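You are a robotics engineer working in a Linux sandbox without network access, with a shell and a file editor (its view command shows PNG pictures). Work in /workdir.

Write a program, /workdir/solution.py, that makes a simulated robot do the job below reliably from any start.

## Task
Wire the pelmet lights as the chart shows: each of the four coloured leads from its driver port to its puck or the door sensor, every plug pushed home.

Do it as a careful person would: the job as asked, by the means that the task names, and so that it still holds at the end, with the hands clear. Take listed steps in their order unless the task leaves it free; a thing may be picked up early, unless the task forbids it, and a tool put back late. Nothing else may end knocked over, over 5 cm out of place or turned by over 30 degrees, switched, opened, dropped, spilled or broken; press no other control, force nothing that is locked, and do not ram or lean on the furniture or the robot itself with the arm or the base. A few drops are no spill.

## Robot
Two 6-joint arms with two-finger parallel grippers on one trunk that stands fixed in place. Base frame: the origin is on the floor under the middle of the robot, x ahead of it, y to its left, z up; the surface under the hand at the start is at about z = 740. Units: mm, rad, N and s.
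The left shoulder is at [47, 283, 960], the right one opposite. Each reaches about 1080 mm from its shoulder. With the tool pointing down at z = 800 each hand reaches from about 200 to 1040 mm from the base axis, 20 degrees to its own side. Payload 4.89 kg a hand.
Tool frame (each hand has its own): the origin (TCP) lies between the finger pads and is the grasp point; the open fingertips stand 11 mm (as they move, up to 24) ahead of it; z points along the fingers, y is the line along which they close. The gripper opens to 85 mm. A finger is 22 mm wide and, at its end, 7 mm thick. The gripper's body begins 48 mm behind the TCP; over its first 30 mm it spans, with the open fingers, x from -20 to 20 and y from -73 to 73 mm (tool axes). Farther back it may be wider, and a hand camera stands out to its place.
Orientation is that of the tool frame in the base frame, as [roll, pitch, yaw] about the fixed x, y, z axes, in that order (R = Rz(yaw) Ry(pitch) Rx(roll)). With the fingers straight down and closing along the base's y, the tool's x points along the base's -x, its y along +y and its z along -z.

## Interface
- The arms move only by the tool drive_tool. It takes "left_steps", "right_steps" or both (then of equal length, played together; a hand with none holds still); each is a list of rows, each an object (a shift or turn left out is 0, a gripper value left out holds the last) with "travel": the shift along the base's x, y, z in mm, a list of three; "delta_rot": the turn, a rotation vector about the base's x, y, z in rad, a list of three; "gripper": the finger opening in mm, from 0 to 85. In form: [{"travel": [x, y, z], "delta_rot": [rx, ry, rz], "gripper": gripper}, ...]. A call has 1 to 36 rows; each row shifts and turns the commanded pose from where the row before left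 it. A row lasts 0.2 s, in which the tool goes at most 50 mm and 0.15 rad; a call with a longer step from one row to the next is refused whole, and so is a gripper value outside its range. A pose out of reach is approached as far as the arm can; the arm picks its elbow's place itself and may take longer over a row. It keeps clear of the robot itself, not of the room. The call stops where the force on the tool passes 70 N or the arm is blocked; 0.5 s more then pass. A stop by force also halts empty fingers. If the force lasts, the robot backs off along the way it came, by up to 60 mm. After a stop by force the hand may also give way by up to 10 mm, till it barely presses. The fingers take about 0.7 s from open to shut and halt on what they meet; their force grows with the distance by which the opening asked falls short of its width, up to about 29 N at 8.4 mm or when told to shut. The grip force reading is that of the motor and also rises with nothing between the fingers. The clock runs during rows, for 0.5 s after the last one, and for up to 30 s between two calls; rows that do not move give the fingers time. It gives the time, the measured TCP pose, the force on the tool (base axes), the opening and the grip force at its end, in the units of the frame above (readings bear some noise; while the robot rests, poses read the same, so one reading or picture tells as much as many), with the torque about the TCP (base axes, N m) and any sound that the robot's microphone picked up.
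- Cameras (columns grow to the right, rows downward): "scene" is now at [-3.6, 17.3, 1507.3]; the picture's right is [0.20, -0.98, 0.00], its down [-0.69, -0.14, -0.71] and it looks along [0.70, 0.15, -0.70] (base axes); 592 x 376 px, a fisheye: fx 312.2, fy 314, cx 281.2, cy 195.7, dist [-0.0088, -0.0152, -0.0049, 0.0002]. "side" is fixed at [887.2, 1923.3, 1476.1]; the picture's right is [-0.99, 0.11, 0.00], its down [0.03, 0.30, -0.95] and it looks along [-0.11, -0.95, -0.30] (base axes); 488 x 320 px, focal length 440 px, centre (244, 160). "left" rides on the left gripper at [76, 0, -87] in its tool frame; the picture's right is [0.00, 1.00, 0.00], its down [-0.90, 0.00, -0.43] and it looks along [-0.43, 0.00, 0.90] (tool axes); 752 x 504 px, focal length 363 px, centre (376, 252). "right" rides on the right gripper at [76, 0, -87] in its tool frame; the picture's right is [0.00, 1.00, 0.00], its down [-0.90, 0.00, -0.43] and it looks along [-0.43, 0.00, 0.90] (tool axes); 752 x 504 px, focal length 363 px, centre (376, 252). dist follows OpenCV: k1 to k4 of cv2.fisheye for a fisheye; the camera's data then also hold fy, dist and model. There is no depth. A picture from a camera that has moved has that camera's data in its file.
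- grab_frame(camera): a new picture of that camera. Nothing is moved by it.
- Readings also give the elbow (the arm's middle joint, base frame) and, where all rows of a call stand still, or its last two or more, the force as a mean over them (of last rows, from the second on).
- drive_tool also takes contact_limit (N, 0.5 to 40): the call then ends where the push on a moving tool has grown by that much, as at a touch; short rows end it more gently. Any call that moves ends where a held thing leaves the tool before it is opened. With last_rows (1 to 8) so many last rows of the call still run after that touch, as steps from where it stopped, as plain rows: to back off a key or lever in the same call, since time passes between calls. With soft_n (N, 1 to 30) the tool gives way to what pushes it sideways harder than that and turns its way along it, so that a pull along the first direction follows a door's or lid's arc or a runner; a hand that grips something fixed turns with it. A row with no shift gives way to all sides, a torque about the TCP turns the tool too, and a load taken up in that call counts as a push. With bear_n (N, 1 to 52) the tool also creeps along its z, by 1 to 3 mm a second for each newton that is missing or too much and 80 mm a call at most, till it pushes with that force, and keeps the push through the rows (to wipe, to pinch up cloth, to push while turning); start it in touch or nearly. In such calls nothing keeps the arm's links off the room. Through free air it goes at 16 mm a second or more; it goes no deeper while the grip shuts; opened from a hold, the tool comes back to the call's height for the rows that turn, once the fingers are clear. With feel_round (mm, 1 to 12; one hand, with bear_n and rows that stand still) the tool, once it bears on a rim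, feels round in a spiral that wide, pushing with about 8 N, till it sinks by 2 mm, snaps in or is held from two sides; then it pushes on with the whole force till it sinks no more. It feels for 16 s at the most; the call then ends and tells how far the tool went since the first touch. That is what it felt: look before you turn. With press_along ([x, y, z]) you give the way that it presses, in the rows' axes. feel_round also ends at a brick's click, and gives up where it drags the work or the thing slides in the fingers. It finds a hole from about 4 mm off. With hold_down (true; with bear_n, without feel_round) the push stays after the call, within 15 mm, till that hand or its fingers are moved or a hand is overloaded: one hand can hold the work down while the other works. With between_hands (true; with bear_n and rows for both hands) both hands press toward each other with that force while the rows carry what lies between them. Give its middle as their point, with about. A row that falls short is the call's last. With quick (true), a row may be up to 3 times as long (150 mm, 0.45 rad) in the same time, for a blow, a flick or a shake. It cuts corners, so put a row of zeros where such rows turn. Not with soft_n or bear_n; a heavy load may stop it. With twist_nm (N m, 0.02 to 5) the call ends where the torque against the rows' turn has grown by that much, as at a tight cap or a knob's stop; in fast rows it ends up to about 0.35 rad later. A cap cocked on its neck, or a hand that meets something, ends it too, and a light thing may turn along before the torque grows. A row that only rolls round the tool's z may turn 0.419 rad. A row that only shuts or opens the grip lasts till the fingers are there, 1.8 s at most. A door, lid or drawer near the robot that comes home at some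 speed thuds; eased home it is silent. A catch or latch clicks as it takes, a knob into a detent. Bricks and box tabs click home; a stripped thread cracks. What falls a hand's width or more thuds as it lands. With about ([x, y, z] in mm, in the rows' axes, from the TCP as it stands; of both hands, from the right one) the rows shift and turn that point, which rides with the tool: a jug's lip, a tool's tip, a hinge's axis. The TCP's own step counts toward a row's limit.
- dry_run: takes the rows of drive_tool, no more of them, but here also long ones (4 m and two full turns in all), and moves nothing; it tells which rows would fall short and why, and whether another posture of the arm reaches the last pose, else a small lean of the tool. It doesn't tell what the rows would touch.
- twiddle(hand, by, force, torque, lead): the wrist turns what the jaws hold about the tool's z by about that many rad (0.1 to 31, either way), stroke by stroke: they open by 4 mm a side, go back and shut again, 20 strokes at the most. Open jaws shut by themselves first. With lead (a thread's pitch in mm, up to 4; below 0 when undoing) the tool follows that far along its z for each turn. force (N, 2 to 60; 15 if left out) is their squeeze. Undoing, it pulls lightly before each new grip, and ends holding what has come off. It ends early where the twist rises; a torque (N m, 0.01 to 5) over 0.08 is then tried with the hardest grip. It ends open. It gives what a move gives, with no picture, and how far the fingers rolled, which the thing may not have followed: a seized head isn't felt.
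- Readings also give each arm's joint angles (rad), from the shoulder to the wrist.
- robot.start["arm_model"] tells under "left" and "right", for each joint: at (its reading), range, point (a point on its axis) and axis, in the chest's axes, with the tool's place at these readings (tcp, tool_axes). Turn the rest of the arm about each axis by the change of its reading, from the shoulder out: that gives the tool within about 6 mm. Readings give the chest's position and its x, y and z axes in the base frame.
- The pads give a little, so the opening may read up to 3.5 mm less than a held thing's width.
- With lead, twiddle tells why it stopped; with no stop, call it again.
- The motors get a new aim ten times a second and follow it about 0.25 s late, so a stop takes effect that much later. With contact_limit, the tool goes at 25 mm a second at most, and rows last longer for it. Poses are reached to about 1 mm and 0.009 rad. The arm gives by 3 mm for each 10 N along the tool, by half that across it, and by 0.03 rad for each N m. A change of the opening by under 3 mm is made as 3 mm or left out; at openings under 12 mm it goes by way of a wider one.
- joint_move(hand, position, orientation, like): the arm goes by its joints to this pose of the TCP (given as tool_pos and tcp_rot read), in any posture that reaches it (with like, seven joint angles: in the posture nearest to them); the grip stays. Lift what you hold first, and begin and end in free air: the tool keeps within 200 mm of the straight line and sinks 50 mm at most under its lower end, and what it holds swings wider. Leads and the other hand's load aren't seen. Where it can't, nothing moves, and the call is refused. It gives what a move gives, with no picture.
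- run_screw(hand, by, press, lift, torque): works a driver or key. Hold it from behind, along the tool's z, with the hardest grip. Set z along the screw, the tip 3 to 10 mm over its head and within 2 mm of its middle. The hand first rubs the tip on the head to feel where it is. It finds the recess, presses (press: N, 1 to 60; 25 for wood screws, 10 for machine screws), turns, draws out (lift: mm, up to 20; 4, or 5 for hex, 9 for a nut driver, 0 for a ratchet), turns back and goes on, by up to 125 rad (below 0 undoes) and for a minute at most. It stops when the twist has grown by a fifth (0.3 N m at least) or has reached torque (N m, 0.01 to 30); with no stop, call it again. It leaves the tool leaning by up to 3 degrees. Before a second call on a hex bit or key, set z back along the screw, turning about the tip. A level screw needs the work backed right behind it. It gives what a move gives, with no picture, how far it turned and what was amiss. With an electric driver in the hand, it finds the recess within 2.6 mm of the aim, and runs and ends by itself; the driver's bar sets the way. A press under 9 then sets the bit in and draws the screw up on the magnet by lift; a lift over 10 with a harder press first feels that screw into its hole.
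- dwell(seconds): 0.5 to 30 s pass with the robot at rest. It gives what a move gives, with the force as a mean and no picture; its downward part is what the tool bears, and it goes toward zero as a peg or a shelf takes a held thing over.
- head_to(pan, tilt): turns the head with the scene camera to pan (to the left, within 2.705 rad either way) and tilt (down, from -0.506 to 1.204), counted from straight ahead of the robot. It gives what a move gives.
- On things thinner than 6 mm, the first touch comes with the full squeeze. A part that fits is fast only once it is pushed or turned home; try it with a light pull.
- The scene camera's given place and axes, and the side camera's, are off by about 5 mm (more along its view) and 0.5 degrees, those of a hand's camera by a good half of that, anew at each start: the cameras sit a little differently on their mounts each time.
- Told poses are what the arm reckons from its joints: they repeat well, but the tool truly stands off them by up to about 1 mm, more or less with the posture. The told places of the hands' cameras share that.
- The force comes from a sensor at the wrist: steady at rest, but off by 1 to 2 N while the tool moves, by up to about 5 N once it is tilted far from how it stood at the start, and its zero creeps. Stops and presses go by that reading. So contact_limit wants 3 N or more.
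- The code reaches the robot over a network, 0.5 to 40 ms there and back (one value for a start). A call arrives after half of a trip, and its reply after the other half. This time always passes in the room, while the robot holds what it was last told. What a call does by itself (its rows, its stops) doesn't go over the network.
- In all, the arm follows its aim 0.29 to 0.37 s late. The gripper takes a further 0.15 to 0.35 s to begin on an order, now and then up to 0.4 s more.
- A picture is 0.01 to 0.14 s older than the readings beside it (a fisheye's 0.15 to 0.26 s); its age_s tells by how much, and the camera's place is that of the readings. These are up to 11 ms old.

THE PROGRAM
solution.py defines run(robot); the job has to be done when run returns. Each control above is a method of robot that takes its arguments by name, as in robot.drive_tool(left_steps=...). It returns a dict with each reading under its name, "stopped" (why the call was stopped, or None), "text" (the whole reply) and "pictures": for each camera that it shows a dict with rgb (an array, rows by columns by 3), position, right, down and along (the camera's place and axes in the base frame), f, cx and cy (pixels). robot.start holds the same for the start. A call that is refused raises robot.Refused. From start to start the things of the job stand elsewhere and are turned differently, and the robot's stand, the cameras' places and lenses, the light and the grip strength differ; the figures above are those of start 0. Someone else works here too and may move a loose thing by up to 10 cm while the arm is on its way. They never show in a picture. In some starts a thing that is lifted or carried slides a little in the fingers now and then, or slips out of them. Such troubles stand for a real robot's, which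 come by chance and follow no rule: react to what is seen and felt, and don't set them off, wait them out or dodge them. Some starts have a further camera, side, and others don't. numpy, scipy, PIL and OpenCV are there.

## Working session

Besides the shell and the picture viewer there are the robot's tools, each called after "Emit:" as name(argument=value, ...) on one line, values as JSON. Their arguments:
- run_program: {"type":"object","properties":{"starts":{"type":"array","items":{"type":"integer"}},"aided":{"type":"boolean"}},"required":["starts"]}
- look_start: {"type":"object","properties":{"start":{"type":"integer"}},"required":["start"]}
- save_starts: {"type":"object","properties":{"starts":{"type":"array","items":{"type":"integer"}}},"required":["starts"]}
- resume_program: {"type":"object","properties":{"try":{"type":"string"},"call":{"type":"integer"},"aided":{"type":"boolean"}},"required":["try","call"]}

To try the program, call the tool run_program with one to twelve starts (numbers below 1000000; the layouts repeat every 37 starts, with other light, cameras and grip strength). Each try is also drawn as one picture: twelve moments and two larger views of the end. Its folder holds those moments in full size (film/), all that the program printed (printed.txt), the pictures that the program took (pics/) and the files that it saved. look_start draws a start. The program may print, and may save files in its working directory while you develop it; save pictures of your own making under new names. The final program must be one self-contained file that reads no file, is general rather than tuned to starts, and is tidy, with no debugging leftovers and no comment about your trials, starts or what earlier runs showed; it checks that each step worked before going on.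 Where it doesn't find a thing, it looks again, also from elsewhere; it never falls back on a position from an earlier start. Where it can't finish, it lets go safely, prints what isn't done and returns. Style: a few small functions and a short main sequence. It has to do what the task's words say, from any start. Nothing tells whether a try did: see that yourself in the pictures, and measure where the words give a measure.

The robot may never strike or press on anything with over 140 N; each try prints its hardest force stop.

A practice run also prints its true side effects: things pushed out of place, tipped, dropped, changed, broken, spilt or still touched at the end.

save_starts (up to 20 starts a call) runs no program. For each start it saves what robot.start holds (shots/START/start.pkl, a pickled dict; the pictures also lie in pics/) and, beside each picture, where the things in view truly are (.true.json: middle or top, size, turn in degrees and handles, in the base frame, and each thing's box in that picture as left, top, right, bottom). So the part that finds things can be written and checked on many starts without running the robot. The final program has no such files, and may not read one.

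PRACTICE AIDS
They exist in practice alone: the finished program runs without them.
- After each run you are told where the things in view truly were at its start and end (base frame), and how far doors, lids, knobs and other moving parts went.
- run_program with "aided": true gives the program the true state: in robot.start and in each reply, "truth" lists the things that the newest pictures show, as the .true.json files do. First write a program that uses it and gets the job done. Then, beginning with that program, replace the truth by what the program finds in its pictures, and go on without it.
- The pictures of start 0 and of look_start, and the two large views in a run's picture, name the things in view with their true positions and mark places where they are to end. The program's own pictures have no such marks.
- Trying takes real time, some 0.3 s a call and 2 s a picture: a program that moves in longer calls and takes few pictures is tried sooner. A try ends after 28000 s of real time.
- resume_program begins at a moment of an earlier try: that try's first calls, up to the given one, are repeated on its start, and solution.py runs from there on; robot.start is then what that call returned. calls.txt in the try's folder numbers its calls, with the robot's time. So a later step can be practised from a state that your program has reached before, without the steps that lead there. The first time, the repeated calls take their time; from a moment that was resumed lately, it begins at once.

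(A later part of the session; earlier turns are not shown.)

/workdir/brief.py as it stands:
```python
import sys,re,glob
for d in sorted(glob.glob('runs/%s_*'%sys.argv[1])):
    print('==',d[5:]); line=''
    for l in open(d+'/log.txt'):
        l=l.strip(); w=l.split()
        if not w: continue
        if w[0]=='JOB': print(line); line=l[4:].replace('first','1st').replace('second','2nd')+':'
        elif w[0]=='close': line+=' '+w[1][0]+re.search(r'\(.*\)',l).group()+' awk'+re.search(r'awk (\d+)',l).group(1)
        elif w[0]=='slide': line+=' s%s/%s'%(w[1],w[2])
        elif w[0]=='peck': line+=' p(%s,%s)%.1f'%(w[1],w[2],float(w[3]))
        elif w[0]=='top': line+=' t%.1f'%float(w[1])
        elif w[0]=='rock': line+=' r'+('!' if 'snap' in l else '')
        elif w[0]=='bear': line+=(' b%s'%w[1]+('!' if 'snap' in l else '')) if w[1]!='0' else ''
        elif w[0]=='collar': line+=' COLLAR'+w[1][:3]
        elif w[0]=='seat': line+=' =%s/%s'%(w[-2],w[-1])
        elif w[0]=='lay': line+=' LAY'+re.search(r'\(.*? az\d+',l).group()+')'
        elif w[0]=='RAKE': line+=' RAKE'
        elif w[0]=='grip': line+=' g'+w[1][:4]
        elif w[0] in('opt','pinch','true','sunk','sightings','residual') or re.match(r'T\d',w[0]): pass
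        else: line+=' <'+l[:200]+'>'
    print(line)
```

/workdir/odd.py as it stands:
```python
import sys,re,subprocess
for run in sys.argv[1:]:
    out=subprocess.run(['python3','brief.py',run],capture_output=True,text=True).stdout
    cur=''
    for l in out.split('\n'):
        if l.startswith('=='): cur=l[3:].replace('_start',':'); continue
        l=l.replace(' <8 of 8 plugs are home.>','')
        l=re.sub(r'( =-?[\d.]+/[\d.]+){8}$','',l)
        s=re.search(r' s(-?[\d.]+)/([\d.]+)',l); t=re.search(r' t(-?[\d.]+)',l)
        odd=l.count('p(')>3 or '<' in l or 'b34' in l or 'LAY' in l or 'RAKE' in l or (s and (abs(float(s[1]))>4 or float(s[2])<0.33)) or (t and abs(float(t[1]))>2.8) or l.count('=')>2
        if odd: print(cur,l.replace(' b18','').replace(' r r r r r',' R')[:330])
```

Emit:
run_program(starts=[196,198,241,210,254,187,278,206,214,219,235,247])

```text
start 196: the program ran to its end; ended at 818 s after 495 calls; force stops 0; side effects: none; picture: runs/031_start196/film.png
truly, at the start (base frame, mm): blue lighting lead middle [794.0, -278.0, 743.0]; blue lead plug middle [744.0, -116.0, 746.0], turned 22.0 degrees; blue lead plug middle [860.0, -430.0, 746.0], turned -157.0 degrees; green lighting lead middle [832.0, 179.0, 743.0]; green lead plug middle [834.0, 12.0, 746.0], turned -179.0 degrees; green lead plug middle [828.0, 344.0, 746.0], turned 1.0 degrees; black lighting lead middle [710.0, 119.0, 743.0]; black lead plug middle [712.0, -48.0, 746.0], turned -178.0 degrees; black lead plug middle [699.0, 284.0, 746.0], turned 2.0 degrees; red lighting lead middle [833.0, -346.0, 744.0]; red lead plug middle [808.0, -177.0, 746.0], turned 13.0 degrees
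truly, at the end (base frame, mm): blue lighting lead middle [892.0, 122.0, 834.0]; blue lead plug middle [904.0, 0.0, 800.0], turned -166.0 degrees; green lighting lead middle [931.0, 25.0, 838.0]; green lead plug middle [903.0, -40.0, 800.0], turned 174.0 degrees; green lead plug middle [874.0, 110.0, 790.0], turned -118.0 degrees; black lighting lead middle [930.0, -173.0, 847.0]; black lead plug middle [874.0, -230.0, 791.0], turned -174.0 degrees; black lead plug middle [904.0, -80.0, 801.0], turned -105.0 degrees; red lighting lead middle [911.0, -223.0, 848.0]; red lead plug middle [903.0, -120.0, 799.0], turned 11.0 degrees
8 of 8 plugs are home.

start 198: the program ran to its end; ended at 774 s after 480 calls; force stops 0; side effects: none; picture: runs/031_start198/film.png
truly, at the start (base frame, mm): blue lighting lead middle [752.0, -256.0, 743.0]; blue lead plug middle [788.0, -94.0, 746.0], turned -14.0 degrees; blue lead plug middle [709.0, -417.0, 746.0], turned 166.0 degrees; green lighting lead middle [749.0, 258.0, 744.0]; green lead plug middle [753.0, 93.0, 746.0], turned 3.0 degrees; green lead plug middle [740.0, 423.0, 746.0], turned -178.0 degrees; black lighting lead middle [705.0, 340.0, 745.0]; black lead plug middle [721.0, 178.0, 746.0], turned -178.0 degrees; black lead plug middle [678.0, 501.0, 746.0], turned 6.0 degrees; red lighting lead middle [773.0, -189.0, 748.0]; red lead plug middle [789.0, -21.0, 746.0], turned -6.0 degrees; red lead plug middle [752.0, -356.0, 746.0], turned 174.0 degrees
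truly, at the end (base frame, mm): blue lighting lead middle [866.0, 203.0, 833.0]; blue lead plug middle [853.0, 100.0, 800.0], turned -177.0 degrees; green lighting lead middle [873.0, 144.0, 849.0]; green lead plug middle [852.0, 60.0, 800.0], turned -87.0 degrees; green lead plug middle [824.0, 210.0, 790.0], turned -4.0 degrees; black lighting lead middle [857.0, -62.0, 835.0]; black lead plug middle [825.0, -130.0, 790.0], turned 78.0 degrees; black lead plug middle [853.0, 21.0, 801.0], turned -168.0 degrees; red lighting lead middle [863.0, -140.0, 838.0]; red lead plug middle [853.0, -20.0, 798.0], turned -143.0 degrees; red lead plug middle [824.0, -240.0, 788.0], turned 174.0 degrees
8 of 8 plugs are home.

start 241: the program ran to its end; ended at 752 s after 467 calls; force stops 0; side effects: none; picture: runs/031_start241/film.png
truly, at the start (base frame, mm): blue lighting lead middle [765.0, -315.0, 743.0]; blue lead plug middle [785.0, -148.0, 746.0], turned 2.0 degrees; blue lead plug middle [798.0, -480.0, 746.0], turned -178.0 degrees; green lighting lead middle [776.0, 242.0, 743.0]; green lead plug middle [746.0, 77.0, 746.0], turned 164.0 degrees; green lead plug middle [837.0, 397.0, 746.0], turned -16.0 degrees; black lighting lead middle [682.0, 122.0, 743.0]; black lead plug middle [691.0, -44.0, 746.0], turned -175.0 degrees; black lead plug middle [665.0, 287.0, 746.0], turned 4.0 degrees; red lighting lead middle [760.0, -166.0, 743.0]; red lead plug middle [762.0, 3.0, 746.0], turned -2.0 degrees; red lead plug middle [751.0, -334.0, 746.0], turned 179.0 degrees
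truly, at the end (base frame, mm): blue lighting lead middle [843.0, 155.0, 831.0]; blue lead plug middle [853.0, 50.0, 800.0], turned 170.0 degrees; green lighting lead middle [876.0, 74.0, 852.0]; green lead plug middle [853.0, 10.0, 801.0], turned 167.0 degrees; green lead plug middle [824.0, 160.0, 790.0], turned 7.0 degrees; black lighting lead middle [880.0, -126.0, 843.0]; black lead plug middle [825.0, -180.0, 791.0], turned 175.0 degrees; black lead plug middle [854.0, -30.0, 801.0], turned -126.0 degrees; red lighting lead middle [863.0, -185.0, 847.0]; red lead plug middle [853.0, -70.0, 799.0], turned 164.0 degrees
8 of 8 plugs are home.

start 210: the program ran to its end; ended at 855 s after 512 calls; force stops 0; side effects: none; picture: runs/031_start210/film.png
truly, at the start (base frame, mm): blue lighting lead middle [812.0, -433.0, 743.0]; blue lead plug middle [833.0, -269.0, 746.0], turned -6.0 degrees; blue lead plug middle [780.0, -596.0, 746.0], turned 171.0 degrees; green lighting lead middle [812.0, 73.0, 744.0]; green lead plug middle [783.0, -91.0, 746.0], turned -9.0 degrees; green lead plug middle [830.0, 236.0, 746.0], turned 175.0 degrees; black lighting lead middle [772.0, 108.0, 744.0]; black lead plug middle [829.0, -47.0, 747.0], turned -139.0 degrees; black lead plug middle [708.0, 259.0, 746.0], turned 20.0 degrees; red lighting lead middle [802.0, -336.0, 744.0]; red lead plug middle [799.0, -166.0, 746.0], turned 0.0 degrees; red lead plug middle [797.0, -505.0, 747.0], turned -157.0 degrees
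truly, at the end (base frame, mm): blue lighting lead middle [914.0, 51.0, 832.0]; blue lead plug middle [904.0, -50.0, 801.0], turned -176.0 degrees; green lighting lead middle [900.0, -26.0, 835.0]; green lead plug middle [904.0, -90.0, 800.0], turned 80.0 degrees; green lead plug middle [874.0, 60.0, 790.0], turned -171.0 degrees; black lighting lead middle [927.0, -188.0, 828.0]; black lead plug middle [875.0, -280.0, 791.0], turned -51.0 degrees; black lead plug middle [903.0, -130.0, 800.0], turned -5.0 degrees; red lighting lead middle [913.0, -274.0, 837.0]; red lead plug middle [903.0, -170.0, 798.0], turned -3.0 degrees
Setback: the fingers came down on something
MOVE FAILED left from [832.4 235.3 775.8   4.6   0. ]
Setback: the left hand did not get where it was sent
8 of 8 plugs are home.

start 254: the program ran to its end; ended at 1782 s after 1089 calls; force stops 2, the hardest at 115 N; side effects: loom green flex a on the floor; loom green flex b on the floor; picture: runs/031_start254/film.png
truly, at the start (base frame, mm): blue lighting lead middle [670.0, -371.0, 748.0]; blue lead plug middle [611.0, -214.0, 746.0], turned 20.0 degrees; blue lead plug middle [722.0, -528.0, 746.0], turned -160.0 degrees; green lighting lead middle [680.0, 131.0, 743.0]; green lead plug middle [657.0, -34.0, 746.0], turned 168.0 degrees; green lead plug middle [725.0, 291.0, 746.0], turned -12.0 degrees; black lighting lead middle [616.0, 150.0, 743.0]; black lead plug middle [602.0, -16.0, 746.0], turned 177.0 degrees; black lead plug middle [622.0, 316.0, 746.0], turned -3.0 degrees; red lighting lead middle [686.0, -255.0, 743.0]; red lead plug middle [695.0, -86.0, 746.0], turned -4.0 degrees; red lead plug middle [671.0, -422.0, 746.0], turned 175.0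 degrees
truly, at the end (base frame, mm): blue lighting lead middle [765.0, 52.0, 837.0]; blue lead plug middle [724.0, 170.0, 790.0], turned -130.0 degrees; blue lead plug middle [753.0, -50.0, 800.0], turned -173.0 degrees; green lighting lead middle [455.0, 752.0, 7.0]; green lead plug middle [484.0, 595.0, 9.0], turned -10.0 degrees; green lead plug middle [390.0, 885.0, 6.0], turned -7.0 degrees; black lighting lead middle [778.0, -227.0, 842.0]; black lead plug middle [753.0, -130.0, 800.0], turned -136.0 degrees; red lighting lead middle [759.0, -294.0, 838.0]; red lead plug middle [753.0, -170.0, 798.0], turned -169.0 degrees; red lead plug middle [724.0, -390.0, 788.0], turned 172.0 degrees
Setback: stopped in row 2 (left hand): the arm was blocked (forearm on something outside); the commanded pose is now the measured one
Setback: stopped in row 2 (left hand): the arm was blocked (forearm on something outside); the commanded pose is now the measured one
MOVE FAILED left from [699.6  60.  804.    3.1  -1.2]
Setback: stopped in row 1 (left hand): the arm was blocked (forearm on something outside); the commanded pose is now the measured one
MOVE FAILED left from [682.8 106.6 791.6   4.4   0. ]
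Setback: the left hand did not get where it was sent
MOVE FAILED left from [675.8 120.3 889.1   4.4   0. ]
Setback: stopped in row 5 (left hand): the force on the tool passed its limit at 109 N (the readings are from after the stop); the commanded pose is now the me
MOVE FAILED left from [674.8 108.4 962.2   4.3   0.1]
Setback: stopped in row 3 (left hand): the force on the tool passed its limit at 115 N (the readings are from after the stop); the commanded pose is now the me
MOVE FAILED left from [666.1 101.4 978.5   4.2   0.1]
Setback: the left hand did not get where it was sent
Setback: no loose plug was found
Setback: no loose plug was found
Setback: no loose plug was found
Setback: no loose plug was found
Setback: no loose plug was found
Setback: no loose plug was found
Setback: no loose plug was found
Setback: no loose plug was found
Setback: no loose plug was found
Setback: no loose plug was found
Setback: no loose plug was found
Setback: no loose plug was found
Setback: no loose plug was found
Setback: no loose plug was found
Not done: no green plug has clicked home in puck 2.
7 of 8 plugs are home.

start 187: the program ran to its end; ended at 778 s after 459 calls; force stops 0; side effects: none; picture: runs/031_start187/film.png
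truly, at the start (base frame, mm): blue lighting lead middle [733.0, -220.0, 743.0]; blue lead plug middle [745.0, -54.0, 746.0], turned -2.0 degrees; blue lead plug middle [727.0, -386.0, 746.0], turned 177.0 degrees; green lighting lead middle [722.0, 157.0, 743.0]; green lead plug middle [707.0, -9.0, 746.0], turned 176.0 degrees; green lead plug middle [729.0, 322.0, 746.0], turned -4.0 degrees; black lighting lead middle [617.0, 57.0, 743.0]; black lead plug middle [612.0, -109.0, 746.0], turned 180.0 degrees; black lead plug middle [614.0, 223.0, 746.0], turned 0.0 degrees; red lighting lead middle [686.0, -254.0, 743.0]; red lead plug middle [712.0, -87.0, 746.0], turned -10.0 degrees; red lead plug middle [653.0, -419.0, 746.0], turned 170.0 degrees
truly, at the end (base frame, mm): blue lighting lead middle [816.0, 120.0, 842.0]; blue lead plug middle [804.0, 0.0, 801.0], turned -81.0 degrees; green lighting lead middle [832.0, 23.0, 833.0]; green lead plug middle [803.0, -40.0, 800.0], turned -180.0 degrees; green lead plug middle [775.0, 110.0, 791.0], turned -139.0 degrees; black lighting lead middle [821.0, -165.0, 851.0]; black lead plug middle [774.0, -230.0, 790.0], turned -175.0 degrees; black lead plug middle [803.0, -80.0, 800.0], turned -111.0 degrees; red lighting lead middle [817.0, -227.0, 840.0]; red lead plug middle [803.0, -120.0, 798.0], turned -8.0 degrees; red lead plug middle [774.0, -340.0, 788.0], turned -54.0 degrees
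8 of 8 plugs are home.

start 278: the program ran to its end; ended at 821 s after 502 calls; force stops 0; side effects: none; picture: runs/031_start278/film.png
truly, at the start (base frame, mm): blue lighting lead middle [765.0, -315.0, 743.0]; blue lead plug middle [785.0, -148.0, 746.0], turned 2.0 degrees; blue lead plug middle [798.0, -480.0, 746.0], turned -178.0 degrees; green lighting lead middle [776.0, 242.0, 743.0]; green lead plug middle [746.0, 77.0, 746.0], turned 164.0 degrees; green lead plug middle [837.0, 397.0, 746.0], turned -16.0 degrees; black lighting lead middle [682.0, 122.0, 743.0]; black lead plug middle [691.0, -44.0, 746.0], turned -175.0 degrees; black lead plug middle [665.0, 287.0, 746.0], turned 4.0 degrees; red lighting lead middle [760.0, -166.0, 743.0]; red lead plug middle [762.0, 3.0, 746.0], turned -2.0 degrees; red lead plug middle [751.0, -334.0, 746.0], turned 179.0 degrees
truly, at the end (base frame, mm): blue lighting lead middle [869.0, 158.0, 827.0]; blue lead plug middle [854.0, 50.0, 801.0], turned 176.0 degrees; green lighting lead middle [878.0, 74.0, 846.0]; green lead plug middle [853.0, 10.0, 801.0], turned 164.0 degrees; green lead plug middle [824.0, 160.0, 790.0], turned 5.0 degrees; black lighting lead middle [878.0, -124.0, 847.0]; black lead plug middle [824.0, -180.0, 790.0], turned -176.0 degrees; black lead plug middle [853.0, -30.0, 800.0], turned -116.0 degrees; red lighting lead middle [866.0, -188.0, 836.0]; red lead plug middle [853.0, -70.0, 798.0], turned -78.0 degrees
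8 of 8 plugs are home.

start 206: the program ran to its end; ended at 706 s after 427 calls; force stops 0; side effects: none; picture: runs/031_start206/film.png
truly, at the start (base frame, mm): blue lighting lead middle [612.0, -169.0, 743.0]; blue lead plug middle [606.0, -2.0, 746.0], turned 1.0 degrees; blue lead plug middle [611.0, -335.0, 746.0], turned -179.0 degrees; green lighting lead middle [707.0, 249.0, 743.0]; green lead plug middle [707.0, 82.0, 746.0], turned -179.0 degrees; green lead plug middle [699.0, 414.0, 746.0], turned 1.0 degrees; black lighting lead middle [736.0, 304.0, 744.0]; black lead plug middle [742.0, 137.0, 746.0], turned 180.0 degrees; black lead plug middle [740.0, 469.0, 746.0], turned 0.0 degrees; red lighting lead middle [693.0, -141.0, 743.0]; red lead plug middle [672.0, 26.0, 746.0], turned 6.0 degrees; red lead plug middle [705.0, -309.0, 746.0], turned -174.0 degrees
truly, at the end (base frame, mm): blue lighting lead middle [817.0, 205.0, 835.0]; blue lead plug middle [803.0, 100.0, 800.0], turned -175.0 degrees; green lighting lead middle [823.0, 157.0, 839.0]; green lead plug middle [803.0, 60.0, 800.0], turned -35.0 degrees; green lead plug middle [774.0, 210.0, 790.0], turned 2.0 degrees; black lighting lead middle [827.0, -52.0, 844.0]; black lead plug middle [775.0, -130.0, 790.0], turned -120.0 degrees; black lead plug middle [803.0, 20.0, 800.0], turned 7.0 degrees; red lighting lead middle [814.0, -141.0, 843.0]; red lead plug middle [803.0, -20.0, 798.0], turned -128.0 degrees; red lead plug middle [774.0, -240.0, 789.0], turned -174.0 degrees
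8 of 8 plugs are home.

start 214: the program ran to its end; ended at 781 s after 468 calls; force stops 0; side effects: none; picture: runs/031_start214/film.png
truly, at the start (base frame, mm): blue lighting lead middle [584.0, -231.0, 743.0]; blue lead plug middle [569.0, -65.0, 746.0], turned 4.0 degrees; blue lead plug middle [590.0, -397.0, 746.0], turned -176.0 degrees; green lighting lead middle [652.0, 171.0, 743.0]; green lead plug middle [629.0, 6.0, 746.0], turned 174.0 degrees; green lead plug middle [659.0, 337.0, 746.0], turned -5.0 degrees; black lighting lead middle [639.0, 253.0, 744.0]; black lead plug middle [638.0, 86.0, 746.0], turned 176.0 degrees; black lead plug middle [662.0, 418.0, 746.0], turned -4.0 degrees; red lighting lead middle [698.0, -358.0, 743.0]; red lead plug middle [677.0, -190.0, 746.0], turned 10.0 degrees; red lead plug middle [732.0, -523.0, 746.0], turned -171.0 degrees; lighting chart middle [997.0, 46.0, 873.0], turned -75.0 degrees
truly, at the end (base frame, mm): blue lighting lead middle [767.0, 120.0, 837.0]; blue lead plug middle [752.0, 0.0, 800.0], turned -67.0 degrees; green lighting lead middle [775.0, 51.0, 840.0]; green lead plug middle [753.0, -40.0, 801.0], turned -43.0 degrees; green lead plug middle [724.0, 110.0, 790.0], turned 3.0 degrees; black lighting lead middle [772.0, -169.0, 853.0]; black lead plug middle [724.0, -230.0, 791.0], turned -174.0 degrees; black lead plug middle [753.0, -80.0, 800.0], turned -66.0 degrees; red lighting lead middle [762.0, -234.0, 845.0]; red lead plug middle [753.0, -120.0, 798.0], turned -48.0 degrees; red lead plug middle [724.0, -340.0, 788.0], turned -172.0 degrees
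8 of 8 plugs are home.

start 219: the program ran to its end; ended at 663 s after 406 calls; force stops 0; side effects: none; picture: runs/031_start219/film.png
truly, at the start (base frame, mm): blue lighting lead middle [708.0, -202.0, 743.0]; blue lead plug middle [702.0, -36.0, 746.0], turned 1.0 degrees; blue lead plug middle [707.0, -369.0, 746.0], turned -179.0 degrees; green lighting lead middle [764.0, 214.0, 743.0]; green lead plug middle [753.0, 47.0, 746.0], turned 177.0 degrees; green lead plug middle [768.0, 379.0, 746.0], turned -2.0 degrees; black lighting lead middle [793.0, 347.0, 746.0]; black lead plug middle [795.0, 180.0, 746.0], turned 178.0 degrees; black lead plug middle [808.0, 512.0, 746.0], turned 175.0 degrees; red lighting lead middle [769.0, -162.0, 743.0]; red lead plug middle [788.0, 6.0, 746.0], turned -8.0 degrees; red lead plug middle [741.0, -328.0, 746.0], turned 172.0 degrees
truly, at the end (base frame, mm): blue lighting lead middle [861.0, 202.0, 833.0]; blue lead plug middle [854.0, 100.0, 801.0], turned 180.0 degrees; green lighting lead middle [855.0, 124.0, 828.0]; green lead plug middle [853.0, 60.0, 800.0], turned 178.0 degrees; green lead plug middle [823.0, 210.0, 790.0], turned -122.0 degrees; black lighting lead middle [874.0, -50.0, 848.0]; black lead plug middle [824.0, -130.0, 790.0], turned -120.0 degrees; black lead plug middle [853.0, 20.0, 800.0], turned 4.0 degrees; red lighting lead middle [863.0, -142.0, 839.0]; red lead plug middle [853.0, -20.0, 798.0], turned -147.0 degrees; red lead plug middle [824.0, -240.0, 788.0], turned -180.0 degrees
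8 of 8 plugs are home.

start 235: the program ran to its end; ended at 810 s after 492 calls; force stops 0; side effects: none; picture: runs/031_start235/film.png
truly, at the start (base frame, mm): blue lighting lead middle [752.0, -256.0, 743.0]; blue lead plug middle [788.0, -94.0, 746.0], turned -14.0 degrees; blue lead plug middle [709.0, -417.0, 746.0], turned 166.0 degrees; green lighting lead middle [749.0, 258.0, 744.0]; green lead plug middle [753.0, 93.0, 746.0], turned 3.0 degrees; green lead plug middle [740.0, 423.0, 746.0], turned -178.0 degrees; black lighting lead middle [705.0, 340.0, 745.0]; black lead plug middle [721.0, 178.0, 746.0], turned -178.0 degrees; black lead plug middle [678.0, 501.0, 746.0], turned 6.0 degrees; red lighting lead middle [773.0, -189.0, 748.0]; red lead plug middle [789.0, -21.0, 746.0], turned -6.0 degrees; red lead plug middle [752.0, -356.0, 746.0], turned 174.0 degrees
truly, at the end (base frame, mm): blue lighting lead middle [863.0, 202.0, 833.0]; blue lead plug middle [853.0, 100.0, 800.0], turned 178.0 degrees; green lighting lead middle [871.0, 133.0, 852.0]; green lead plug middle [852.0, 60.0, 800.0], turned -132.0 degrees; green lead plug middle [824.0, 210.0, 790.0], turned 3.0 degrees; black lighting lead middle [850.0, -31.0, 841.0]; black lead plug middle [824.0, -130.0, 790.0], turned -10.0 degrees; black lead plug middle [853.0, 20.0, 800.0], turned 180.0 degrees; red lighting lead middle [864.0, -138.0, 839.0]; red lead plug middle [853.0, -20.0, 798.0], turned -101.0 degrees
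8 of 8 plugs are home.

start 247: the program ran to its end; ended at 781 s after 454 calls; force stops 0; side effects: none; picture: runs/031_start247/film.png
truly, at the start (base frame, mm): blue lighting lead middle [812.0, -433.0, 743.0]; blue lead plug middle [833.0, -269.0, 746.0], turned -6.0 degrees; blue lead plug middle [780.0, -596.0, 746.0], turned 171.0 degrees; green lighting lead middle [812.0, 73.0, 744.0]; green lead plug middle [783.0, -91.0, 746.0], turned -9.0 degrees; green lead plug middle [830.0, 236.0, 746.0], turned 175.0 degrees; black lighting lead middle [772.0, 108.0, 744.0]; black lead plug middle [829.0, -47.0, 747.0], turned -139.0 degrees; black lead plug middle [708.0, 259.0, 746.0], turned 20.0 degrees; red lighting lead middle [802.0, -336.0, 744.0]; red lead plug middle [799.0, -166.0, 746.0], turned 0.0 degrees; red lead plug middle [797.0, -505.0, 747.0], turned -157.0 degrees
truly, at the end (base frame, mm): blue lighting lead middle [915.0, 50.0, 832.0]; blue lead plug middle [903.0, -50.0, 800.0], turned 172.0 degrees; green lighting lead middle [923.0, 2.0, 844.0]; green lead plug middle [903.0, -90.0, 801.0], turned -53.0 degrees; green lead plug middle [874.0, 60.0, 791.0], turned 5.0 degrees; black lighting lead middle [918.0, -196.0, 853.0]; black lead plug middle [874.0, -280.0, 790.0], turned 172.0 degrees; black lead plug middle [903.0, -131.0, 800.0], turned -32.0 degrees; red lighting lead middle [916.0, -276.0, 840.0]; red lead plug middle [903.0, -170.0, 798.0], turned 8.0 degrees
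8 of 8 plugs are home.
```

```bash
cd /workdir; python3 odd.py 031; python3 drag.py 031; grep -v "^ *opt" runs/031_start254/log.txt | cut -c1-420 | sed -n 1,125p
```

```text
031:187 blue puck 1 1st: r(-28.7,5.9,6.0 az87 p0 m0.91) awk300 RAKE t1.0
031:196 green port 2 1st: l(-40.5,72.6,6.2 az270 p0 m0.92) awk300 RAKE t0.8
031:196 red door sensor 1st: r(18.1,-442.2,6.2 az289 p0 m0.99) awk0 g12.3 t-2.6 p(0,0)-0.2 p(2,0)-0.1 p(-2,0)-0.5 p(4,0)-0.4 p(-4,0)-0.8 p(6,0)-3.0 R =6.25/0.99 COLLAR5.9 b24 r r! =0.75/0.97
031:196 blue puck 1 1st: r(-118.6,-22.3,6.2 az108 p0 m0.82) awk300 LAY(-140.0,57.7,6.2 az90) g12.3
031:198 red door sensor 1st: r(-73.0,-393.1,6.1 az265 p0 m0.98) awk23 LAY(-120.0,-500.0,6.1 az270) g3.20
031:198 blue puck 1 2nd: l(-87.4,268.5,6.1 az118 p0 m0.95) awk128 LAY(-130.0,223.4,6.1 az160) g2.80
031:210 green puck 2 1st: l(-43.4,345.9,5.3 az84 p0 m0.91) awk300 LAY(-120.0,365.9,5.3 az90) <Setback: the fingers came down on something> <MOVE FAILED left from [832.4 235.3 775.8   4.6   0. ] via [[ 832.4  235.3 1000.     4.6    0. ] [ 500.   520.  1070.     3.1    0. ]] [True True] at [ 498.5  519.3 1057.6    3.1    0. ] [-0.5 -0.1  
031:210 black port 3 1st: l(-165.9,369.5,5.3 az110 p0 m0.68) awk0 g12.5 t-0.2 p(0,0)-3.0 R =0.25/0.81 COLLAR7.7 b24 b24 R b34 b34 r r r! =0.75/0.92
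031:210 green puck 2 1st: l(-30.5,316.9,5.3 az87 p0 m0.89) awk300 LAY(-120.0,336.9,5.3 az90) g2.90
031:214 red door sensor 1st: r(8.8,-460.5,6.8 az280 p0 m0.98) awk0 g12.2 t-1.0 p(0,0)-4.0 R =6.25/0.90 COLLAR4.8 b24 R b34 b34 r r! =0.75/0.98
031:214 blue port 1 2nd: l(-105.7,92.3,10.5 az230 p1 m0.92) awk146 LAY(-150.0,108.3,6.8 az203) g3.10
031:214 green port 2 1st: l(-66.2,395.5,6.8 az265 p0 m0.57) awk26 LAY(-120.0,375.5,6.8 az270) g3.10
031:235 red door sensor 1st: r(-72.6,-393.1,6.4 az265 p0 m0.99) awk21 LAY(-120.0,-500.0,6.4 az270) g3.00
031:235 blue puck 1 2nd: l(-87.2,267.3,6.4 az115 p0 m0.89) awk124 LAY(-130.0,223.4,6.4 az160) g2.30
031:241 red door sensor 1st: r(-74.2,-321.7,7.2 az269 p0 m0.98) awk14 LAY(-120.0,-371.7,7.2 az270) g2.40
031:241 red door sensor 1st: r(-81.0,-367.0,7.2 az297 p0 m0.97) awk33 LAY(-120.0,-417.0,7.2 az270) g2.70
031:247 green puck 2 1st: l(-36.6,407.6,5.9 az26 p0 m0.89) awk300 LAY(-120.0,427.6,5.9 az90) g12.5
031:254 green puck 2 1st: l(0.7,401.0,6.1 az77 p0 m0.95) awk0 g12.4 t0.6 p(0,0)-2.9 r <Setback: stopped in row 2 (left hand): the arm was blocked (forearm on something outside); the commanded pose is now the measured one>
031:254 green puck 2 1st: l(-117.3,231.3,7.4 az146 p-6 m0.84) awk0 g12.4 t-0.1 p(0,0)-2.5 r <Setback: stopped in row 2 (left hand): the arm was blocked (forearm on something outside); the commanded pose is now the measured one>
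031:254 green puck 2 1st: l(-118.4,225.7,6.1 az137 p0 m0.91) awk0 g12.4 t1.2 p(0,0)-2.4 r r <MOVE FAILED left from [699.6  60.  804.    3.1  -1.2] via [[699.6  60.  844.    3.1  -1.2] [632.3  59.7 849.7   3.1  -1. ]] [True True] at [700.   60.  804.1   3.1  -1.2] [0.5 1.  0.  1.8 4.  2.  0.2]> <Setback: stopped in row 1 (left hand): the
031:254 green puck 2 2nd: l(-39.3,200.6,6.1 az62 p0 m0.96) awk300 LAY(-120.0,192.6,6.1 az157) g2.70 <MOVE FAILED left from [682.8 106.6 791.6   4.4   0. ] via [[679.2 117.3 901.6   4.4   0. ]] [True] at [675.8 120.3 889.1   4.4   0. ] [0.3 0.6 0.  1.5 2.  1.6 1.5] [  7.8 -35.1  -9.5] None []> <Setback: the left hand did not get where it
031:254 red door sensor 1st: r(-52.4,-309.9,6.1 az267 p0 m0.91) awk93 LAY(-120.0,-329.9,6.1 az270) g3.20
031:254 blue puck 1 1st: r(-121.2,-123.2,6.1 az77 p0 m0.91) awk300 LAY(-140.0,-43.2,6.1 az90) g12.4
031:254 red door port 2nd: r(-65.2,-96.3,6.1 az112 p0 m0.97) awk3 g12.1 t-0.1 p(0,0)-4.3 R =1.25/0.99 COLLAR7.1 b24! b24! =-0.25/0.99 <Setback: no loose plug was found> <Setback: no loose plug was found> <Setback: no loose plug was found> <Setback: no loose plug was found> <Setback: no loose plug was found> <Setback: no loose plug was f
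031:278 red door sensor 1st: r(-73.7,-322.1,6.1 az268 p0 m0.99) awk15 LAY(-120.0,-372.1,6.1 az270) g3.10
031:278 red door port 2nd: r(-95.8,-67.3,6.1 az120 p0 m0.96) awk40 LAY(-160.0,-117.6,6.1 az160) g2.80
51 [(5, 12), (20, 7), (50, 5), (100, 4), (200, 0)]
199 031:278 5 red (-92.0, -369.8) blue 205
133 031:247 4 black (-46.1, 63.0) green 141
131 031:198 6 green (-82.6, 383.4) black 200
127 031:235 6 green (-84.0, 389.6) black 198
73 031:254 2 green (-118.4, 225.7) black 0
41 031:210 5 black (-165.9, 369.5) green 287
37 031:196 5 red (18.1, -442.2) blue 187
sightings [27 29]
residual 0.28
T73 [blue(-113.1,-104.2,6.1 az109 p0 m0.95) black(-122.3,94.3,6.1 az267 p0 m0.94) green(-67.2,76.1,6.1 az259 p0 m0.91) red(-52.2,-310.1,6.1 az266 p0 m0.90) green(1.1,401.7,6.1 az77 p0 m0.89) blue(-1.8,-417.8,6.1 az290 p0 m0.89) red(-29.0,21.8,6.1 az85 p0 m0.87) black(-103.0,426.1,6.1 az86 p0 m0.80)]
JOB green puck 2 first
close left green(0.7,401.0,6.1 az77 p0 m0.95) awk 0 room 1.71 [573.15 759.04]
grip 12.40 [-0.4  0.2 -0.7] [-0.6  1.6  0.3]
top 0.60 7.20
peck 0 0 -2.90 [ 1.2  2.2 10.2]
bear 18 806.60 15.70 
bear 18 806.20 17.80 
rock -0.06 804.60 18.80 
Setback: stopped in row 2 (left hand): the arm was blocked (forearm on something outside); the commanded pose is now the measured one
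T156 [blue(-113.1,-103.6,6.1 az109 p0 m0.96) black(-122.3,92.7,6.1 az266 p0 m0.94) green(-112.3,-67.3,6.1 az230 p0 m0.93) red(-28.9,22.9,6.1 az85 p0 m0.92) green(-117.1,231.3,10.5 az145 p-1 m0.92) red(-52.1,-310.0,6.1 az266 p0 m0.90) blue(-1.2,-418.2,6.1 az290 p0 m0.88) black(-102.9,425.7,6.1 az86 p0 m0.86)]
JOB green puck 2 first
close left green(-117.3,231.3,7.4 az146 p-6 m0.84) awk 0 room 4.02 [630.35 690.04]
grip 12.40 [ 0.3 -0.5  0.3] [-1.7  0.8 -0.8]
top -0.10 10.30
peck 0 0 -2.50 [ 1.2  2.1 10.3]
bear 18 806.10 16.40 
rock -0.06 804.20 16.60 
Setback: stopped in row 2 (left hand): the arm was blocked (forearm on something outside); the commanded pose is now the measured one
T242 [black(-130.6,90.9,6.1 az264 p0 m0.96) green(-131.4,-79.7,6.1 az230 p0 m0.95) blue(-113.3,-104.0,6.1 az109 p0 m0.95) green(-118.4,225.9,6.1 az136 p0 m0.91) red(-29.4,21.6,6.1 az85 p0 m0.90) red(-52.5,-309.8,6.1 az266 p0 m0.90) blue(-1.9,-417.8,6.1 az290 p0 m0.87) black(-103.0,425.8,6.1 az86 p0 m0.83)]
JOB green puck 2 first
close left green(-118.4,225.7,6.1 az137 p0 m0.91) awk 0 room 1.71 [656.52 672.15]
grip 12.40 [ 0.4 -0.6  0.5] [-1.2  1.  -0.7]
top 1.20 9.90
peck 0 0 -2.40 [ 1.8  2.9 10.1]
bear 18 807.20 16.30 
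rock -0.06 805.30 16.60 
rock -0.06 804.00 17.50 
MOVE FAILED left from [699.6  60.  804.    3.1  -1.2] via [[699.6  60.  844.    3.1  -1.2] [632.3  59.7 849.7   3.1  -1. ]] [True True] at [700.   60.  804.1   3.1  -1.2] [0.5 1.  0.  1.8 4.  2.  0.2] [0.2 0.8 4.5] stopped in row 1 (left hand): the arm was blocked (forearm on something outside); the commanded pose is now the measured one []
Setback: stopped in row 1 (left hand): the arm was blocked (forearm on something outside); the commanded pose is now the measured one
T319 [black(-123.1,32.7,6.1 az246 p0 m0.95) blue(-112.9,-103.5,6.1 az109 p0 m0.95) green(-150.6,-54.5,6.1 az226 p0 m0.94) green(16.0,209.5,28.9 az105 p-21 m0.92) black(-102.1,352.4,6.1 az105 p0 m0.91) red(-52.0,-310.1,6.1 az266 p0 m0.90) blue(-1.4,-418.0,6.1 az290 p0 m0.89) red(-28.9,21.9,6.1 az86 p0 m0.87)]
JOB green port 2 first
close right green(-151.3,-55.9,6.1 az227 p0 m0.89) awk 0 room 1.71 [666.11 598.15]
grip 12.40 [-0.5  0.6  0.6] [-0.6 -1.3  0.4]
top 0.00 11.00
peck 0 0 -3.70 [ 0.3 -0.9  5.6]
bear 18 812.30 10.50 snap
bear 0 812.70 -3.70 snap
sunk -8.00 True
seat port 2 1.00 0.91
T397 [blue(-113.0,-104.0,6.1 az109 p0 m0.95) black(-123.1,32.6,6.1 az246 p0 m0.93) green(-39.4,200.1,6.1 az62 p0 m0.90) red(-29.2,22.1,6.1 az85 p0 m0.90) blue(-1.6,-417.9,6.1 az290 p0 m0.90) red(-52.4,-309.9,6.1 az266 p0 m0.90) black(-102.1,352.9,6.1 az104 p0 m0.87)]
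JOB green puck 2 second
close left green(-39.3,200.6,6.1 az62 p0 m0.96) awk 300 room -10.79 [606.13 582.68]
pinch [-10.  122.8  41.7] 85.77
lay green(-120.0,192.6,6.1 az157 p0 m0.00) 9.91
grip 2.70 [ 0.5 -0.1  0.4] [ 0.  -1.2  2.7]
MOVE FAILED left from [682.8 106.6 791.6   4.4   0. ] via [[679.2 117.3 901.6   4.4   0. ]] [True] at [675.8 120.3 889.1   4.4   0. ] [0.3 0.6 0.  1.5 2.  1.6 1.5] [  7.8 -35.1  -9.5] None []
Setback: the left hand did not get where it was sent
MOVE FAILED left from [675.8 120.3 889.1   4.4   0. ] via [[ 675.8  120.3 1000.     4.4    0. ] [ 500.   520.  1070.     3.1    0. ]] [True True] at [674.8 108.4 962.2   4.3   0.1] [0.2 0.5 0.  1.4 1.9 1.5 1.4] [ 10.8 -30.3 -18.2] stopped in row 5 (left hand): the force on the tool passed its limit at 109 N (the readings are from after the stop); the commanded pose is now the measured one []
Setback: stopped in row 5 (left hand): the force on the tool passed its limit at 109 N (the readings are from after the stop); the commanded pose is now the measured one
MOVE FAILED left from [674.8 108.4 962.2   4.3   0.1] via [[ 674.8  108.4 1000.     4.3    0.1] [ 500.   520.  1070.     3.1    0. ]] [True True] at [666.1 101.4 978.5   4.2   0.1] [0.2 0.5 0.  1.4 1.8 1.5 1.3] [ 10.6 -32.  -23. ] stopped in row 3 (left hand): the force on the tool passed its limit at 115 N (the readings are from after the stop); the commanded pose is now the measured one []
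Setback: stopped in row 3 (left hand): the force on the tool passed its limit at 115 N (the readings are from after the stop); the commanded pose is now the measured one
MOVE FAILED left from [666.1 101.4 978.5   4.2   0.1] via [[ 666.1  101.4 1000.     4.2    0.1] [ 500.   520.  1070.     3.1    0. ]] [True True] at [ 500.3  529.8 1081.1    3.2   -0. ] [-0.6 -0.1  0.   1.9  1.7  1.5 -0.5] [ 0.7 -0.4 -0.2] None []
Setback: the left hand did not get where it was sent
T454 [blue(-113.2,-104.2,6.1 az109 p0 m0.95) black(-122.7,33.7,6.1 az254 p0 m0.91) red(-52.4,-309.8,6.1 az266 p0 m0.89) blue(-2.2,-417.0,6.1 az290 p0 m0.88) red(-29.4,21.5,6.1 az85 p0 m0.87) black(-100.2,356.3,6.1 az94 p0 m0.84)]
T477 [blue(-2.2,-417.2,6.1 az289 p0 m0.97) red(-29.8,22.9,6.1 az86 p0 m0.95) red(-52.5,-309.3,6.1 az265 p0 m0.92)]
T493 [blue(-113.5,-103.9,6.1 az109 p0 m0.96) red(-52.8,-309.2,6.1 az266 p0 m0.88) black(-124.0,32.1,6.1 az253 p0 m0.87) red(-29.4,21.9,6.1 az84 p0 m0.82) black(-100.4,356.4,6.1 az93 p0 m0.78)]
JOB black puck 3 first
close right black(-123.2,31.2,6.1 az253 p0 m0.94) awk 0 room 1.71 [575.96 642.15]
grip 12.40 [ 0.2 -0.2  0.5] [-0.6 -0.8 -0.3]
top -0.90 9.60
peck 0 0 -2.50 [-0.7 -0.1  8.1]
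bear 18 805.30 16.20 
rock -0.06 803.90 16.50 
rock -0.06 802.10 16.20 
rock 0.18 805.60 12.10 
rock 0.06 806.70 13.70 
rock -0.12 804.20 13.50 
bear 0 804.50 -5.30 
bear 0 804.40 1.60 
sunk -5.40 False
seat puck 3 3.50 0.92
collar 6.80
bear 24 824.50 22.90 snap
bear 0 824.90 -3.50 snap
seat puck 3 -0.50 0.96
T586 [blue(-113.1,-104.4,6.1 az109 p0 m0.95) black(-68.8,26.4,6.1 az111 p0 m0.93) red(-52.4,-310.1,6.1 az266 p0 m0.90) blue(-2.1,-417.4,6.1 az290 p0 m0.89) red(-29.3,21.6,6.1 az85 p0 m0.87) black(21.1,-87.3,23.4 az94 p-38 m0.56)]
JOB black port 3 second
close right black(-68.8,25.8,6.1 az112 p0 m0.92) awk 0 room 1.71 [801.63 567.44]
grip 12.40 [0.1 0.2 0.1] [-0.9 -0.7  1.2]
top -0.30 10.20
peck 0 0 -3.50 [-0.6 -1.1  5.1]
bear 18 810.70 9.40 snap
bear 0 811.00 -2.50 snap
sunk -9.40 True
seat port 3 0.00 0.97
T654 [blue(-113.4,-104.0,6.1 az109 p0 m0.94) red(-52.7,-310.0,6.1 az266 p0 m0.90) red(-29.5,21.4,6.1 az85 p0 m0.88) blue(-2.2,-417.5,6.1 az290 p0 m0.88)]
T669 [blue(-2.2,-417.3,6.1 az289 p0 m0.98) red(-29.9,23.0,6.1 az86 p0 m0.96) red(-52.5,-309.5,6.1 az265 p0 m0.91)]
T683 [blue(-113.2,-103.4,6.1 az109 p0 m0.95) red(-52.7,-309.5,6.1 az266 p0 m0.88) red(-28.9,22.0,6.1 az84 p0 m0.84)]
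JOB red door sensor first
close right red(-52.4,-309.9,6.1 az267 p0 m0.91) awk 93 room 1.58 [836.48 518.59]
pinch [ -48.1 -264.4   24.6] 45.75
lay red(-120.0,-329.9,6.1 az270 p-0 m0.00) 10.83
grip 3.20 [0.8 0.3 0.4] [ 0.  -0.1  0.2]
T725 [red(-41.5,-14.1,6.1 az66 p0 m0.97) blue(-121.2,-123.1,6.1 az77 p0 m0.95) red(-124.3,-330.4,6.1 az265 p0 m0.93) blue(-23.7,-412.8,6.1 az318 p0 m0.92)]
T743 [blue(-23.3,-413.1,6.1 az318 p0 m0.98) red(-41.2,-12.5,6.1 az66 p0 m0.97)]
T757 [red(-41.3,-13.2,6.1 az66 p0 m0.99) blue(-121.1,-122.8,6.1 az76 p0 m0.98) red(-124.3,-330.8,6.1 az266 p0 m0.92)]
JOB blue puck 1 first
close right blue(-121.2,-123.2,6.1 az77 p0 m0.91) awk 300 room 1.71 [831.31 397.27]
pinch [-121.2 -123.2   24.6] 0.00
lay blue(-140.0,-43.2,6.1 az90 p0 m0.00) 14.12
grip 12.40 [ 0.6 -0.4  0.7] [-0.8  0.1  0.2]
T799 [red(-124.3,-330.4,6.1 az266 p0 m0.99) red(-41.3,-13.7,6.1 az66 p0 m0.98) blue(-140.6,-42.8,6.1 az92 p0 m0.95) blue(-51.5,-363.4,6.1 az293 p0 m0.94)]
T816 [blue(-51.4,-363.6,6.1 az293 p0 m0.98) red(-41.2,-11.9,6.1 az66 p0 m0.97)]
T832 [red(-41.1,-12.3,6.1 az66 p0 m0.99) red(-124.5,-330.2,6.1 az266 p0 m0.97) blue(-51.3,-363.8,6.1 az293 p0 m0.86) blue(-140.8,-42.5,6.1 az92 p0 m0.78)]
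JOB blue port 1 first
close right blue(-51.2,-363.4,6.1 az293 p0 m0.94) awk 0 room 1.71 [856.88 452.28]
grip 12.40 [-0.2  0.1 -0.2] [ 0.4  0.1 -0.3]
top -0.10 10.80
peck 0 0 -3.40 [ 0.8 -0.7  5.3]
bear 18 811.30 10.70 snap
bear 0 811.60 -4.70 snap
sunk -9.00 True
seat port 1 0.00 0.97
T908 [red(-124.2,-330.7,6.1 az265 p0 m0.99) red(-41.1,-13.2,6.1 az66 p0 m0.98) blue(-95.9,245.6,6.1 az128 p0 m0.92)]
JOB blue puck 1 second
close left blue(-95.5,245.4,6.1 az128 p0 m0.84) awk 0 room 1.71 [658.70 681.51]
grip 12.40 [ 0.1 -0.2  0.1] [-1.5  1.3 -0.5]
top 0.10 11.60
peck 0 0 -2.60 [ 1.3  2.2 11.1]
bear 18 806.00 17.80 
rock -0.06 804.80 17.60 
rock -0.06 803.20 18.10 
```

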